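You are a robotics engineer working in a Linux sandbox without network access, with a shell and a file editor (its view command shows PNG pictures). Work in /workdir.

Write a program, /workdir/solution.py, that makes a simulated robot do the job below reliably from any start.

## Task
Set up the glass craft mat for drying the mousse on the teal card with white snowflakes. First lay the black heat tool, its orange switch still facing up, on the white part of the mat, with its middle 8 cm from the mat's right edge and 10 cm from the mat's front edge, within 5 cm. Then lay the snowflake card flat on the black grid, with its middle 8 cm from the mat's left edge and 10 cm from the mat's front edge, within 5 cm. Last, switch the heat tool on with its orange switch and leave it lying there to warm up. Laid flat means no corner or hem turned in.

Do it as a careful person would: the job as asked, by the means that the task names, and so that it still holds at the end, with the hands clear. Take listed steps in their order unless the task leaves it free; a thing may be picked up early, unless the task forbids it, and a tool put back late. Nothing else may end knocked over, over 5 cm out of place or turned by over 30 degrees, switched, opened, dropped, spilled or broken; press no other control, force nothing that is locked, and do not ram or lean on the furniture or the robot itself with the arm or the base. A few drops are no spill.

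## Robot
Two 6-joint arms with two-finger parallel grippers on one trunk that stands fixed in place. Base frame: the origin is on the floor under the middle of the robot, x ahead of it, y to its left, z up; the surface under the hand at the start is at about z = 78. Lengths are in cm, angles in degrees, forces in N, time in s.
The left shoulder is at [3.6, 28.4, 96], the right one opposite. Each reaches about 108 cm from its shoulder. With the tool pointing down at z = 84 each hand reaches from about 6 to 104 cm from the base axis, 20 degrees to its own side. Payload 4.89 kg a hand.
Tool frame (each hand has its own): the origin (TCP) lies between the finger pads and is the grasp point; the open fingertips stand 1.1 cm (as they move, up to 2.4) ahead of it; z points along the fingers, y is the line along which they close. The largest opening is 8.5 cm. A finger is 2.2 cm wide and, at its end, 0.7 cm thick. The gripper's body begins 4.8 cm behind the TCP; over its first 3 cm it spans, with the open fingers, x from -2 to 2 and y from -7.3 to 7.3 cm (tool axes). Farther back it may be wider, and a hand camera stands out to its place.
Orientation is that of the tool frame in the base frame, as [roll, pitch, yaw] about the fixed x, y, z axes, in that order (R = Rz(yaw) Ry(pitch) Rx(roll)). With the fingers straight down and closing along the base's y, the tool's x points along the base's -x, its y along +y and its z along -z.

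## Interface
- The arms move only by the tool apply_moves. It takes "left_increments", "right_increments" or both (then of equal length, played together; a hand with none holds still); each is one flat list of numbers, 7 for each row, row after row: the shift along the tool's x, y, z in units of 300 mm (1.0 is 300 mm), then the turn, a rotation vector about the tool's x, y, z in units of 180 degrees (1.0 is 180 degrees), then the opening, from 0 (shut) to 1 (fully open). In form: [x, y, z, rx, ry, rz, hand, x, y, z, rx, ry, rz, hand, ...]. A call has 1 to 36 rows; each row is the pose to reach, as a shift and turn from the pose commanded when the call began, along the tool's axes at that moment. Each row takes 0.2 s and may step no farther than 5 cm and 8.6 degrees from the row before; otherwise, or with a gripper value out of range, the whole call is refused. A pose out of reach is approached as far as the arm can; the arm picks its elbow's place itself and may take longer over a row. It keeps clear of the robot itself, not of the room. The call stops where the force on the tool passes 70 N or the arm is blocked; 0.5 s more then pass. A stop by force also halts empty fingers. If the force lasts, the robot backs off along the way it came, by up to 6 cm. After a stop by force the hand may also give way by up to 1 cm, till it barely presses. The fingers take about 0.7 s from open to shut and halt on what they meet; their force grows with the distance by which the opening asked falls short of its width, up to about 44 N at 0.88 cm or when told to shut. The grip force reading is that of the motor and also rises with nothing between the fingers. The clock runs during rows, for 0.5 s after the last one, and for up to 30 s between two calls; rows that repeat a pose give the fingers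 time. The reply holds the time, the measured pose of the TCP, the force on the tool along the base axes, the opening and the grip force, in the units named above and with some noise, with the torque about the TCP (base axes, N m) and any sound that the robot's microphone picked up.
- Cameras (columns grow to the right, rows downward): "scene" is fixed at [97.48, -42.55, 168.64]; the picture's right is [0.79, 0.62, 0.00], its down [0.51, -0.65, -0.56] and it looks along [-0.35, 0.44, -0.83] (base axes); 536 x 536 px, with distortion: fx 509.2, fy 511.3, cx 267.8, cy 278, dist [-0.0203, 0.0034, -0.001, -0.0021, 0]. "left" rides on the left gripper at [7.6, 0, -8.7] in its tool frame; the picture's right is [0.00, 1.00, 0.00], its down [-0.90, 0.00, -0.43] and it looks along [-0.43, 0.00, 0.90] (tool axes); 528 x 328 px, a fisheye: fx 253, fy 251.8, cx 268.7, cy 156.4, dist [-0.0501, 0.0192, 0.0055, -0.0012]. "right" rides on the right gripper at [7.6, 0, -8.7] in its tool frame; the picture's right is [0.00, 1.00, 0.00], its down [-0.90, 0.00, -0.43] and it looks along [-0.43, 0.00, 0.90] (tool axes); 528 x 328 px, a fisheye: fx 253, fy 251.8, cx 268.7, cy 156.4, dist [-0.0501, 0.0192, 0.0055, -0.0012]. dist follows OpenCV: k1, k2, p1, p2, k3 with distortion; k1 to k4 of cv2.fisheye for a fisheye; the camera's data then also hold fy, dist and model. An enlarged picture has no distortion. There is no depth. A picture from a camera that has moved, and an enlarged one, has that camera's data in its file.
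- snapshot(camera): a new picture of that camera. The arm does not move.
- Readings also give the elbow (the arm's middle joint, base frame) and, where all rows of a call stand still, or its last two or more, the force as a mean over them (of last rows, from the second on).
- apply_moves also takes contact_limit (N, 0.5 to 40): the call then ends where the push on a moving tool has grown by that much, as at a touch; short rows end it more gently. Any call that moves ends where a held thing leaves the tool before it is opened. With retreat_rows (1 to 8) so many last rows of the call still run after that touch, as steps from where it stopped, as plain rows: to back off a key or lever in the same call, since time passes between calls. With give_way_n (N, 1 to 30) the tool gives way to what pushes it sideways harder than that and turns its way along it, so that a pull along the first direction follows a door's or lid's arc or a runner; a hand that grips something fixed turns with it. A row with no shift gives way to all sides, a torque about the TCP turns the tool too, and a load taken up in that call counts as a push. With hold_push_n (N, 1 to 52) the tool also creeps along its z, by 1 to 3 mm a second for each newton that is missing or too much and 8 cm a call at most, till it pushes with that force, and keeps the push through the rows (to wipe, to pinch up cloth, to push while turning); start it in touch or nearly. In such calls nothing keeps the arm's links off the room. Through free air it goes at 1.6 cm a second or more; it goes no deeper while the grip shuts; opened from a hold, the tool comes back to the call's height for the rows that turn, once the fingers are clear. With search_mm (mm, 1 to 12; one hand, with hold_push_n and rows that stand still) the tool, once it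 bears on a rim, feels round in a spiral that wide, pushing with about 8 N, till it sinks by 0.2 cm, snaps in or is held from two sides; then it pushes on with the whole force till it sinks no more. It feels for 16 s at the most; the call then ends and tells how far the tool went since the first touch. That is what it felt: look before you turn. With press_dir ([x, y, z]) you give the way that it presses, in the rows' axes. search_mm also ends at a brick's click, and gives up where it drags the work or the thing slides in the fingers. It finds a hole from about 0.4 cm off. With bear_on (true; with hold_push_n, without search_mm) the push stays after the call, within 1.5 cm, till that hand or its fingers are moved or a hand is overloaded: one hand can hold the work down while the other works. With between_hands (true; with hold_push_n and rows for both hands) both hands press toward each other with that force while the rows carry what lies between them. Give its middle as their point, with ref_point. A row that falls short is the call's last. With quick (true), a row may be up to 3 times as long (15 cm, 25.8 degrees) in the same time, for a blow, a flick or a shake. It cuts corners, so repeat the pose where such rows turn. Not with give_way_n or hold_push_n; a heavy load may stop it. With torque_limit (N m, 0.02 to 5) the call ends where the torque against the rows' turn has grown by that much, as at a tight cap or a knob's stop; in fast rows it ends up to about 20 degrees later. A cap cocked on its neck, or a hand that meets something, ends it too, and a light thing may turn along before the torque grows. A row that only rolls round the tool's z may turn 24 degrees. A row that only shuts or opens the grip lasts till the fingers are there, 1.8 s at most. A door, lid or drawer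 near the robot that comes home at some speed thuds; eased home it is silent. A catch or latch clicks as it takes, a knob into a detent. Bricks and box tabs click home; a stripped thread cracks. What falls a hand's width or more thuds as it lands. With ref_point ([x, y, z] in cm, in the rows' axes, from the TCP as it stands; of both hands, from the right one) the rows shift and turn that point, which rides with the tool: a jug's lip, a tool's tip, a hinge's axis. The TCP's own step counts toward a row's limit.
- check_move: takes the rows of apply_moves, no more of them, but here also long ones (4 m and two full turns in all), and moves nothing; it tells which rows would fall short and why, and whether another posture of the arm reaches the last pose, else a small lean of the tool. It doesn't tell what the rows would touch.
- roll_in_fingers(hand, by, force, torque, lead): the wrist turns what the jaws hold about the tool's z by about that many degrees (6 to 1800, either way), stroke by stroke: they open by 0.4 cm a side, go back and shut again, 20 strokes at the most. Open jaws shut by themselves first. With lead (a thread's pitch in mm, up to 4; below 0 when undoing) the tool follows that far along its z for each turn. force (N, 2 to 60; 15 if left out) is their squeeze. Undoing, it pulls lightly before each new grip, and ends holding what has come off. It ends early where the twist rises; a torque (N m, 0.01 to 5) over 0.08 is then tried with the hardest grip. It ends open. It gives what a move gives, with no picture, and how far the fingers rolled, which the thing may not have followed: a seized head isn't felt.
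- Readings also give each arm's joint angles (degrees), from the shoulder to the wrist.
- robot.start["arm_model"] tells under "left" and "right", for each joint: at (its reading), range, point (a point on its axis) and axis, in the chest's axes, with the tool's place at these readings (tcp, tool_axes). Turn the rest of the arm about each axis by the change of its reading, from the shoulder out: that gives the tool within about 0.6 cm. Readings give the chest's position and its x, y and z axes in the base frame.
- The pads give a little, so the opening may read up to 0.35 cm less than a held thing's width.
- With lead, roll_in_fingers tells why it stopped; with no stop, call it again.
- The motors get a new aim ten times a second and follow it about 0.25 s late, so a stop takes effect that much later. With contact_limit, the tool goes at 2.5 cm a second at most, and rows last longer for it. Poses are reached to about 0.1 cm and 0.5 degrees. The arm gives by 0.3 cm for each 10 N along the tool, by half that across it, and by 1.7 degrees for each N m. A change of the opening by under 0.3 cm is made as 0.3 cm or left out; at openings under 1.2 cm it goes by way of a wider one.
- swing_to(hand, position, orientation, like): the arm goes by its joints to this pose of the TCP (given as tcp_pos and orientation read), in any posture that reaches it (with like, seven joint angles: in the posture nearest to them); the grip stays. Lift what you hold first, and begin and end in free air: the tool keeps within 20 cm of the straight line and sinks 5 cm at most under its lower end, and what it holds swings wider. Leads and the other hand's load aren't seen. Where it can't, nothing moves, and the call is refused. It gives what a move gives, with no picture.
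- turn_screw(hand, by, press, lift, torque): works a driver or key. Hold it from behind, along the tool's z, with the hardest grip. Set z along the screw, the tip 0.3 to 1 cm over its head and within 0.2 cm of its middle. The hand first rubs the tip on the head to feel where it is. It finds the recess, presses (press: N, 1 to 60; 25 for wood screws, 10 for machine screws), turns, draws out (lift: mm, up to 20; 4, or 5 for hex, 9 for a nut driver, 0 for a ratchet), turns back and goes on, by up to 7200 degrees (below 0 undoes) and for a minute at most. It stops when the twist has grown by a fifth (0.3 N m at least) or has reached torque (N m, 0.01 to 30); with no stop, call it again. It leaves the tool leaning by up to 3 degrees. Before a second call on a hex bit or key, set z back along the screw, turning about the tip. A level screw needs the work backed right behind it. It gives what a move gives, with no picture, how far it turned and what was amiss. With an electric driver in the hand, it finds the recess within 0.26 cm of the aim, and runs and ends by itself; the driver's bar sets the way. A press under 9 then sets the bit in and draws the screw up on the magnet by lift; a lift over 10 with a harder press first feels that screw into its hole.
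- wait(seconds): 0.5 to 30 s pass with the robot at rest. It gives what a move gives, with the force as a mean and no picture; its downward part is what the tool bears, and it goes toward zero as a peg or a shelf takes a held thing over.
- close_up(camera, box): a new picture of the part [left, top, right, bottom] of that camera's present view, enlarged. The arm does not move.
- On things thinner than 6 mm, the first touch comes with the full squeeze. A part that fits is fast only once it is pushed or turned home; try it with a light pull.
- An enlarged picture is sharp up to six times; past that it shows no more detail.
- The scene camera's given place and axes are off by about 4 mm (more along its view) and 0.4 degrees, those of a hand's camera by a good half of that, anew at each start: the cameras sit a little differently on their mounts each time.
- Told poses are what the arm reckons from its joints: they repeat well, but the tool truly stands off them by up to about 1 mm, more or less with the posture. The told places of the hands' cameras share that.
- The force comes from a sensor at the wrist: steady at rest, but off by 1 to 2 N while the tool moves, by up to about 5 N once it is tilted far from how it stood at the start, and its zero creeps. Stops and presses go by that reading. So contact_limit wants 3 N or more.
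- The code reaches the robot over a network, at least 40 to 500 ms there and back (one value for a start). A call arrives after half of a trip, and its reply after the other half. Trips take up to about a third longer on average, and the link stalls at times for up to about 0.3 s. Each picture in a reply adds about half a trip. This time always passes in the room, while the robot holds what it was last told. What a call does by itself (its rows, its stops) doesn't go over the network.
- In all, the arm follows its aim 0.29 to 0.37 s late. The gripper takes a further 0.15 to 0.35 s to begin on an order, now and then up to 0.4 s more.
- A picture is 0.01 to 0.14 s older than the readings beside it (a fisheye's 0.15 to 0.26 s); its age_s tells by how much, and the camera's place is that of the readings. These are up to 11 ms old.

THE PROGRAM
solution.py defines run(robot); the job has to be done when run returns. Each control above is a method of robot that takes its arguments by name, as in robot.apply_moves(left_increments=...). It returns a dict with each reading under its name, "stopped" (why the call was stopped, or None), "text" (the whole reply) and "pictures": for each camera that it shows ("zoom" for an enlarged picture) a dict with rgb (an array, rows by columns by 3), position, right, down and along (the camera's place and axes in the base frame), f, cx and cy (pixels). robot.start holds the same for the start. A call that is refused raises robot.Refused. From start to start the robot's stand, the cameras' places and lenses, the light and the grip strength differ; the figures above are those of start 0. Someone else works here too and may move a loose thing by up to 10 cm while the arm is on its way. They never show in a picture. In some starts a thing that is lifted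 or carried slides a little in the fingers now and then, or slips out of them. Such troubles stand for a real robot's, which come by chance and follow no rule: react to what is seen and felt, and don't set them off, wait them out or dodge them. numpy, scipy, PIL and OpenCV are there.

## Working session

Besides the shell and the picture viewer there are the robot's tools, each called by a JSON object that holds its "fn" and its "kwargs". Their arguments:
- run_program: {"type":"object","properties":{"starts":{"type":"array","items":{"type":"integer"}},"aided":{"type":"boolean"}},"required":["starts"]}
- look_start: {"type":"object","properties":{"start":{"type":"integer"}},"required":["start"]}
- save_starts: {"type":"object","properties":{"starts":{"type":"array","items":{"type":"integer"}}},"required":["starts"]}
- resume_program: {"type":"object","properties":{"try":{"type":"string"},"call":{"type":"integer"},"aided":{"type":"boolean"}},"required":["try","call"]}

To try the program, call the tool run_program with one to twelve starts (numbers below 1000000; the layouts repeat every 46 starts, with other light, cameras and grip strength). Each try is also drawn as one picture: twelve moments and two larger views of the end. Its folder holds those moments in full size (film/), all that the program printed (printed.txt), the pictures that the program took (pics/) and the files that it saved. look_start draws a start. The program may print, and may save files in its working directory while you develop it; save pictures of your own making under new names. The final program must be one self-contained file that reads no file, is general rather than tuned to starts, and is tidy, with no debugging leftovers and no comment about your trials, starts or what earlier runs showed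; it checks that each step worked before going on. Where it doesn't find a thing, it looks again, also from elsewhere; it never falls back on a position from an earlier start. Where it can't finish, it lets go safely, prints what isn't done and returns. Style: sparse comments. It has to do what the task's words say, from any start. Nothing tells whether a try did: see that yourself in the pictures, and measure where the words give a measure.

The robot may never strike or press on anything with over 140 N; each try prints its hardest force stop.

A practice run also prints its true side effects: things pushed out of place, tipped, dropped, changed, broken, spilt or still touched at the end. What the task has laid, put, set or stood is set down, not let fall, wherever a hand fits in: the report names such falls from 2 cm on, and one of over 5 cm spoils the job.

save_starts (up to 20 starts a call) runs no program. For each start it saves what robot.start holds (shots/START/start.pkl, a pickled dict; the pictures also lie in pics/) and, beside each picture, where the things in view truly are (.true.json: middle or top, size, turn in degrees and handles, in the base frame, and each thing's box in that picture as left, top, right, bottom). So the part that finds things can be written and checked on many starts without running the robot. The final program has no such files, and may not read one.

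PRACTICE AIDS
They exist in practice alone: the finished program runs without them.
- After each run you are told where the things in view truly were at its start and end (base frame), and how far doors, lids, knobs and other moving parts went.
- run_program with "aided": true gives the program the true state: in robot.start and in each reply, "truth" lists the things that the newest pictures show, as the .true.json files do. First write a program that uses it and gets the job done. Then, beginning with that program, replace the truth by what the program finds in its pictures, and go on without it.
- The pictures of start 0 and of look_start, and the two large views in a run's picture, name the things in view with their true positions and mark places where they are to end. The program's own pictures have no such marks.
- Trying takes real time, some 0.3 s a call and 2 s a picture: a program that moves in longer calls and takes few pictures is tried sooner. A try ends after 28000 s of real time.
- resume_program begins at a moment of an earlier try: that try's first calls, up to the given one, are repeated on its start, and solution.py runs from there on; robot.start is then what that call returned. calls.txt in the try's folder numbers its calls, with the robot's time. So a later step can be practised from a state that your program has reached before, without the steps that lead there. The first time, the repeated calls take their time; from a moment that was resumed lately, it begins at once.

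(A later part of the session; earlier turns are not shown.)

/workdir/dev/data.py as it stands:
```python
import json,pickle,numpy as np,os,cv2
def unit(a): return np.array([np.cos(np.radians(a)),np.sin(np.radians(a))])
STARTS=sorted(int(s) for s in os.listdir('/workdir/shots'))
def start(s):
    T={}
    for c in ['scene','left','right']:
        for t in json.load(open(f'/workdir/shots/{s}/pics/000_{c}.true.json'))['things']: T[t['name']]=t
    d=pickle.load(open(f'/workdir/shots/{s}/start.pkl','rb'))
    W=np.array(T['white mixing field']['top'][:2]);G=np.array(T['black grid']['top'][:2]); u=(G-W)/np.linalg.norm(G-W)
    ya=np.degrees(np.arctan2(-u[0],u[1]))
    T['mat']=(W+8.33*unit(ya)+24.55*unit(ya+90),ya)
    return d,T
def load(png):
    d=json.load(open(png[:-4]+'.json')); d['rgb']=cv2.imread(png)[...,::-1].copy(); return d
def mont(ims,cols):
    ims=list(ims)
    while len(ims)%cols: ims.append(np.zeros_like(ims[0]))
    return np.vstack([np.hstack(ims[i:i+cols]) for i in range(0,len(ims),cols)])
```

View /workdir/runs/025_start24/film.png

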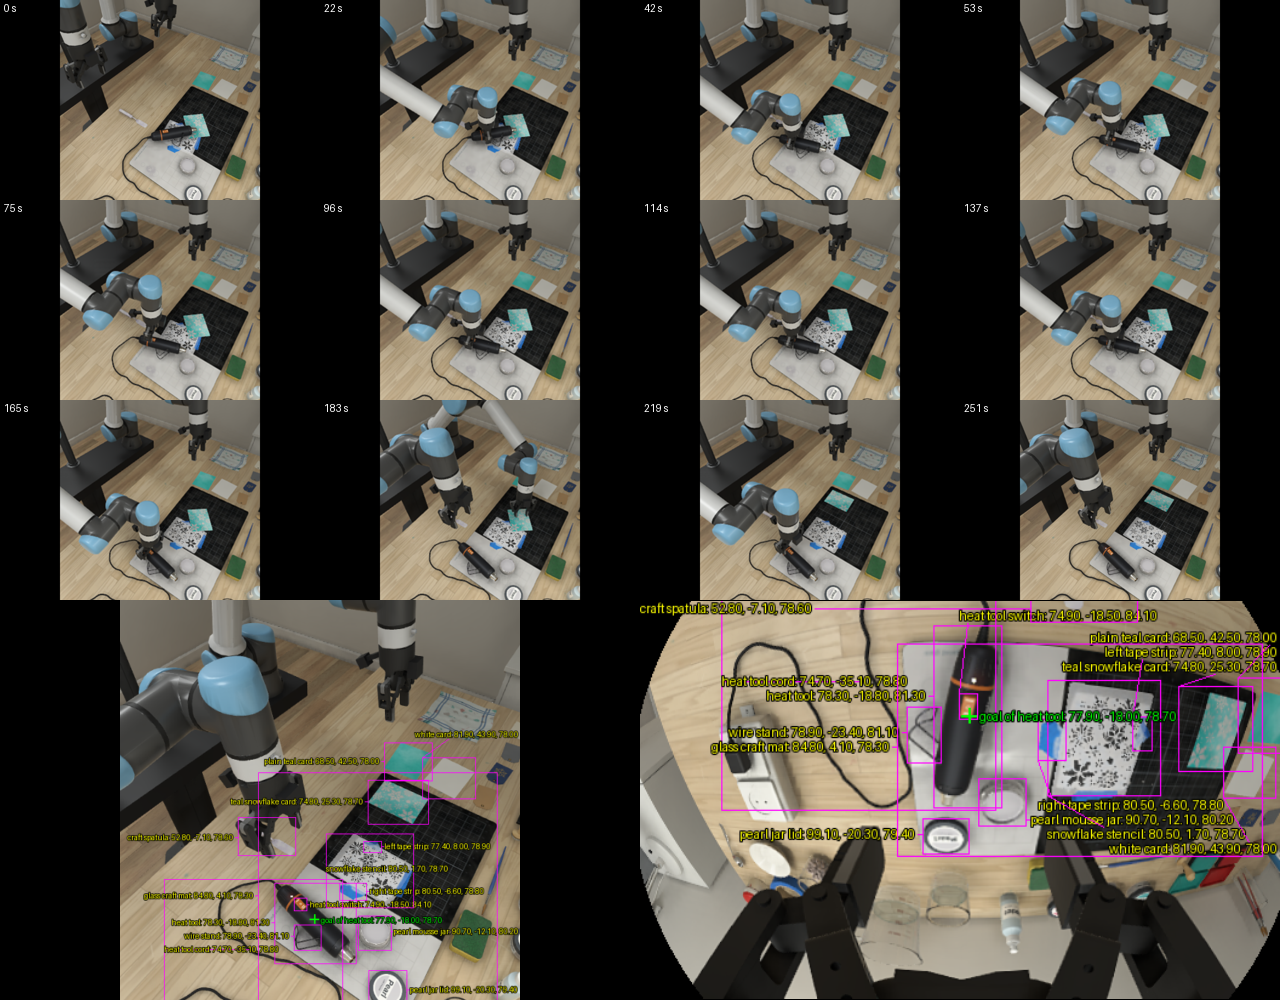

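```bash
cd /workdir && ls runs/025_start24/pics | grep png | head -60; ls runs/025_start24/film; cat dev/runview.py; python - <<'E'
from PIL import Image
import glob
fs=sorted(glob.glob('runs/025_start24/film/*.png'))[:12]
print(fs)
ims=[Image.open(f) for f in fs]
print(ims[0].size)
W=Image.new('RGB',(4*400,3*400))
for i,im in enumerate(ims):
    s=im.size[0]/536
    W.paste(im.crop([int(v*s) for v in (240,250,460,470)]).resize((400,400),Image.LANCZOS),(i%4*400,i//4*400))
W.save('/tmp/a.png')
E
```

```text
000_left.png
000_right.png
000_scene.png
004_left.png
005_right.png
007_right.png
010_right.png
014_right.png
016_right.png
019_right.png
021_right.png
024_right.png
026_right.png
033_right.png
037_right.png
040_right.png
042_right.png
049_right.png
053_right.png
055_right.png
058_right.png
065_right.png
070_right.png
072_right.png
075_right.png
082_right.png
086_right.png
089_right.png
091_right.png
093_right.png
096_right.png
098_right.png
100_right.png
108_right.png
111_left.png
114_left.png
118_left.png
123_left.png
125_left.png
131_left.png
133_right.png
136_right.png
137_left.png
140_right.png
144_right.png
146_right.png
148_right.png
154_right.png
00_0s.png
01_22s.png
02_42s.png
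03_53s.png
04_75s.png
05_96s.png
06_114s.png
07_137s.png
08_165s.png
09_183s.png
10_219s.png
11_251s.png
import sys,time,glob,json,types; sys.path.insert(0,'dev')
from sol import *
from data import *
def sview(d,cam):
    if cam=='scene': return View(d['pictures'][cam])
    return View(d['pictures'][cam],Hand(types.SimpleNamespace(start=d),cam))
def rview(png,width=6.8):
    pic=load(png); cam=png.split('_')[-1][:-4]
    if cam in('scene','zoom'): return View(pic)
    A=np.array([pic['right'],pic['down'],pic['along']]).T
    B=np.array([[0,1,0],[-.9026,0,-.4305],[-.4305,0,.9026]]).T
    R=Rotation.from_matrix(A@B.T); tcp=np.array(pic['position'])-R.apply([7.6,0,-8.7])
    return sview({'pictures':{cam:pic},cam+'_tcp_pos':tcp,cam+'_orientation':R.as_euler('xyz',degrees=True),cam+'_width':width,cam+'_wrist_force':[0,0,0]},cam)
['runs/025_start24/film/00_0s.png', 'runs/025_start24/film/01_22s.png', 'runs/025_start24/film/02_42s.png', 'runs/025_start24/film/03_53s.png', 'runs/025_start24/film/04_75s.png', 'runs/025_start24/film/05_96s.png', 'runs/025_start24/film/06_114s.png', 'runs/025_start24/film/07_137s.png', 'runs/025_start24/film/08_165s.png', 'runs/025_start24/film/09_183s.png', 'runs/025_start24/film/10_219s.png', 'runs/025_start24/film/11_251s.png']
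(640, 400)
```

View /tmp/a.png

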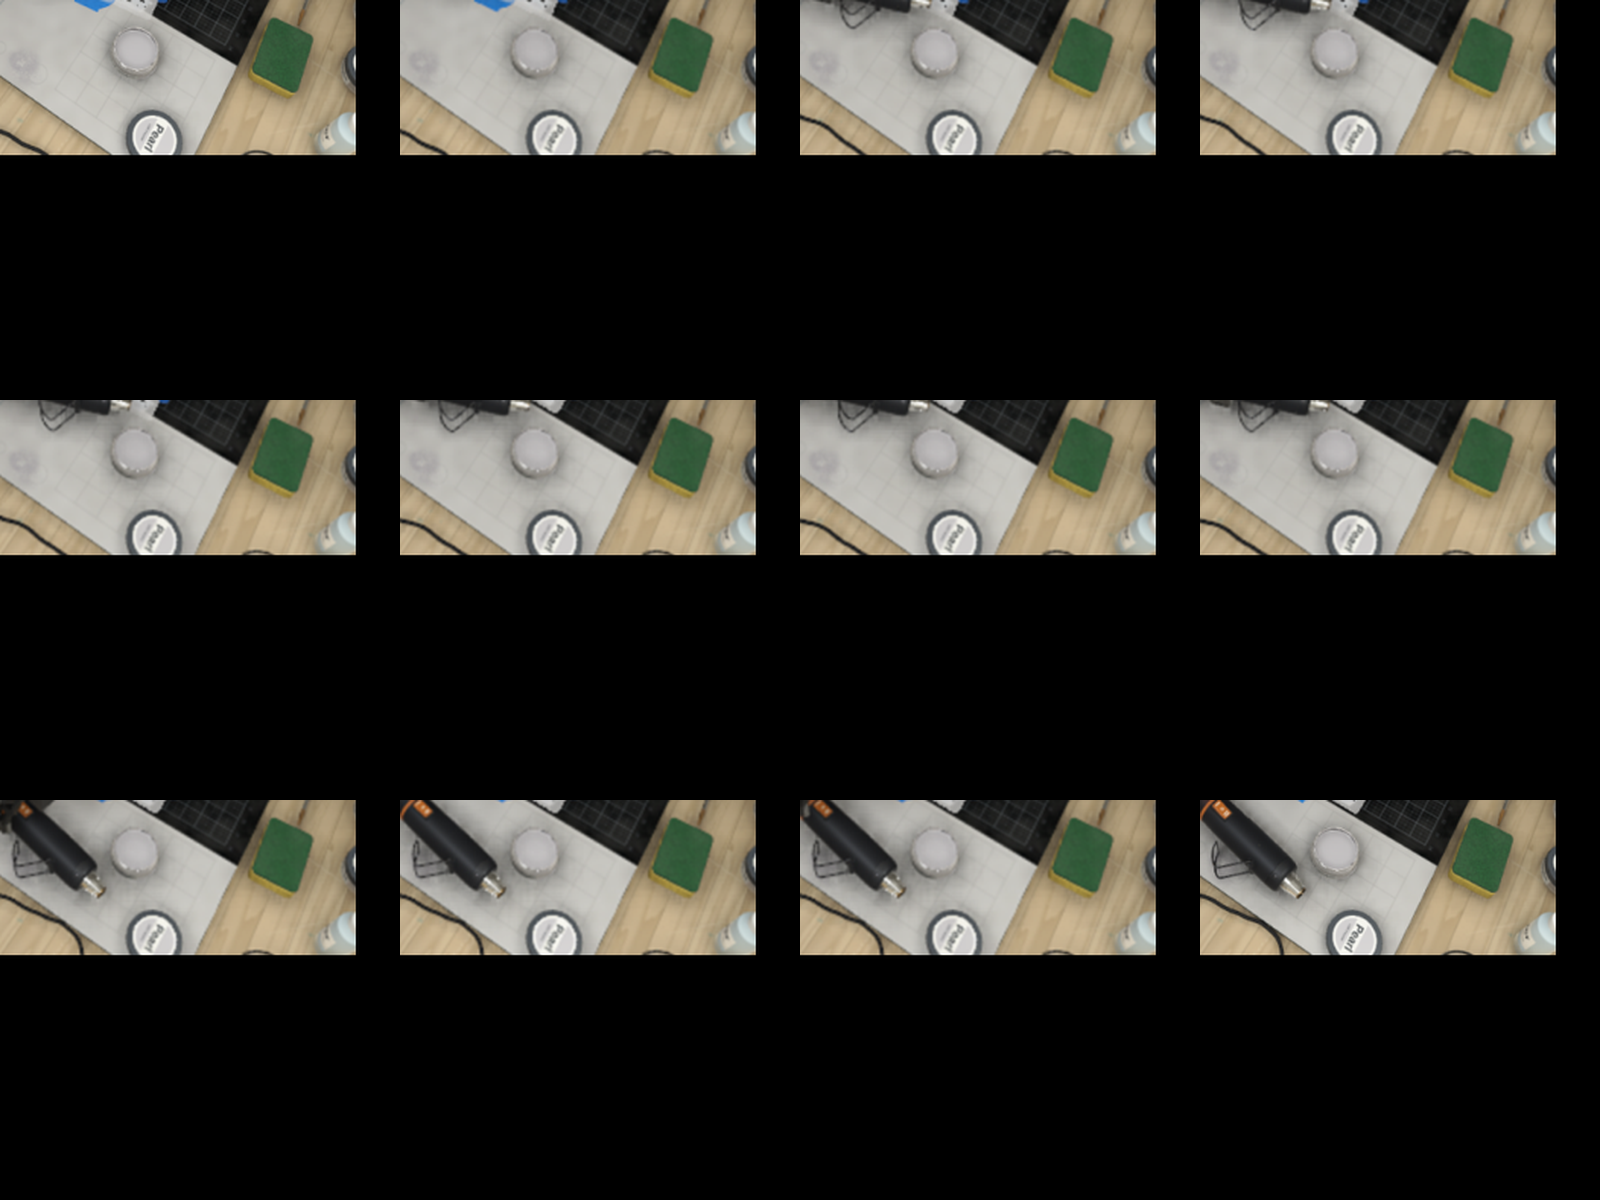

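```bash
cd /workdir && python - <<'E'
from PIL import Image, ImageDraw
import glob
fs=sorted(glob.glob('runs/025_start24/film/*.png'))[:9]
ims=[Image.open(f) for f in fs]
W=Image.new('RGB',(3*400,3*320))
for i,im in enumerate(ims):
    t=im.crop((280,200,455,340)).resize((400,320),Image.LANCZOS); ImageDraw.Draw(t).text((3,3),fs[i].split('/')[-1],fill='red')
    W.paste(t,(i%3*400,i//3*320))
W.save('/tmp/a.png')
ns=[33,37,40,42,49,53,55,58,65,70,72,75]
W=Image.new('RGB',(3*528,4*328))
for i,n in enumerate(ns):
    t=Image.open(f'runs/025_start24/pics/{n:03d}_right.png').convert('RGB'); ImageDraw.Draw(t).text((3,3),str(n),fill='red')
    W.paste(t,(i%3*528,i//3*328))
W.save('/tmp/b.png')
E
```

```text
(no output)
```

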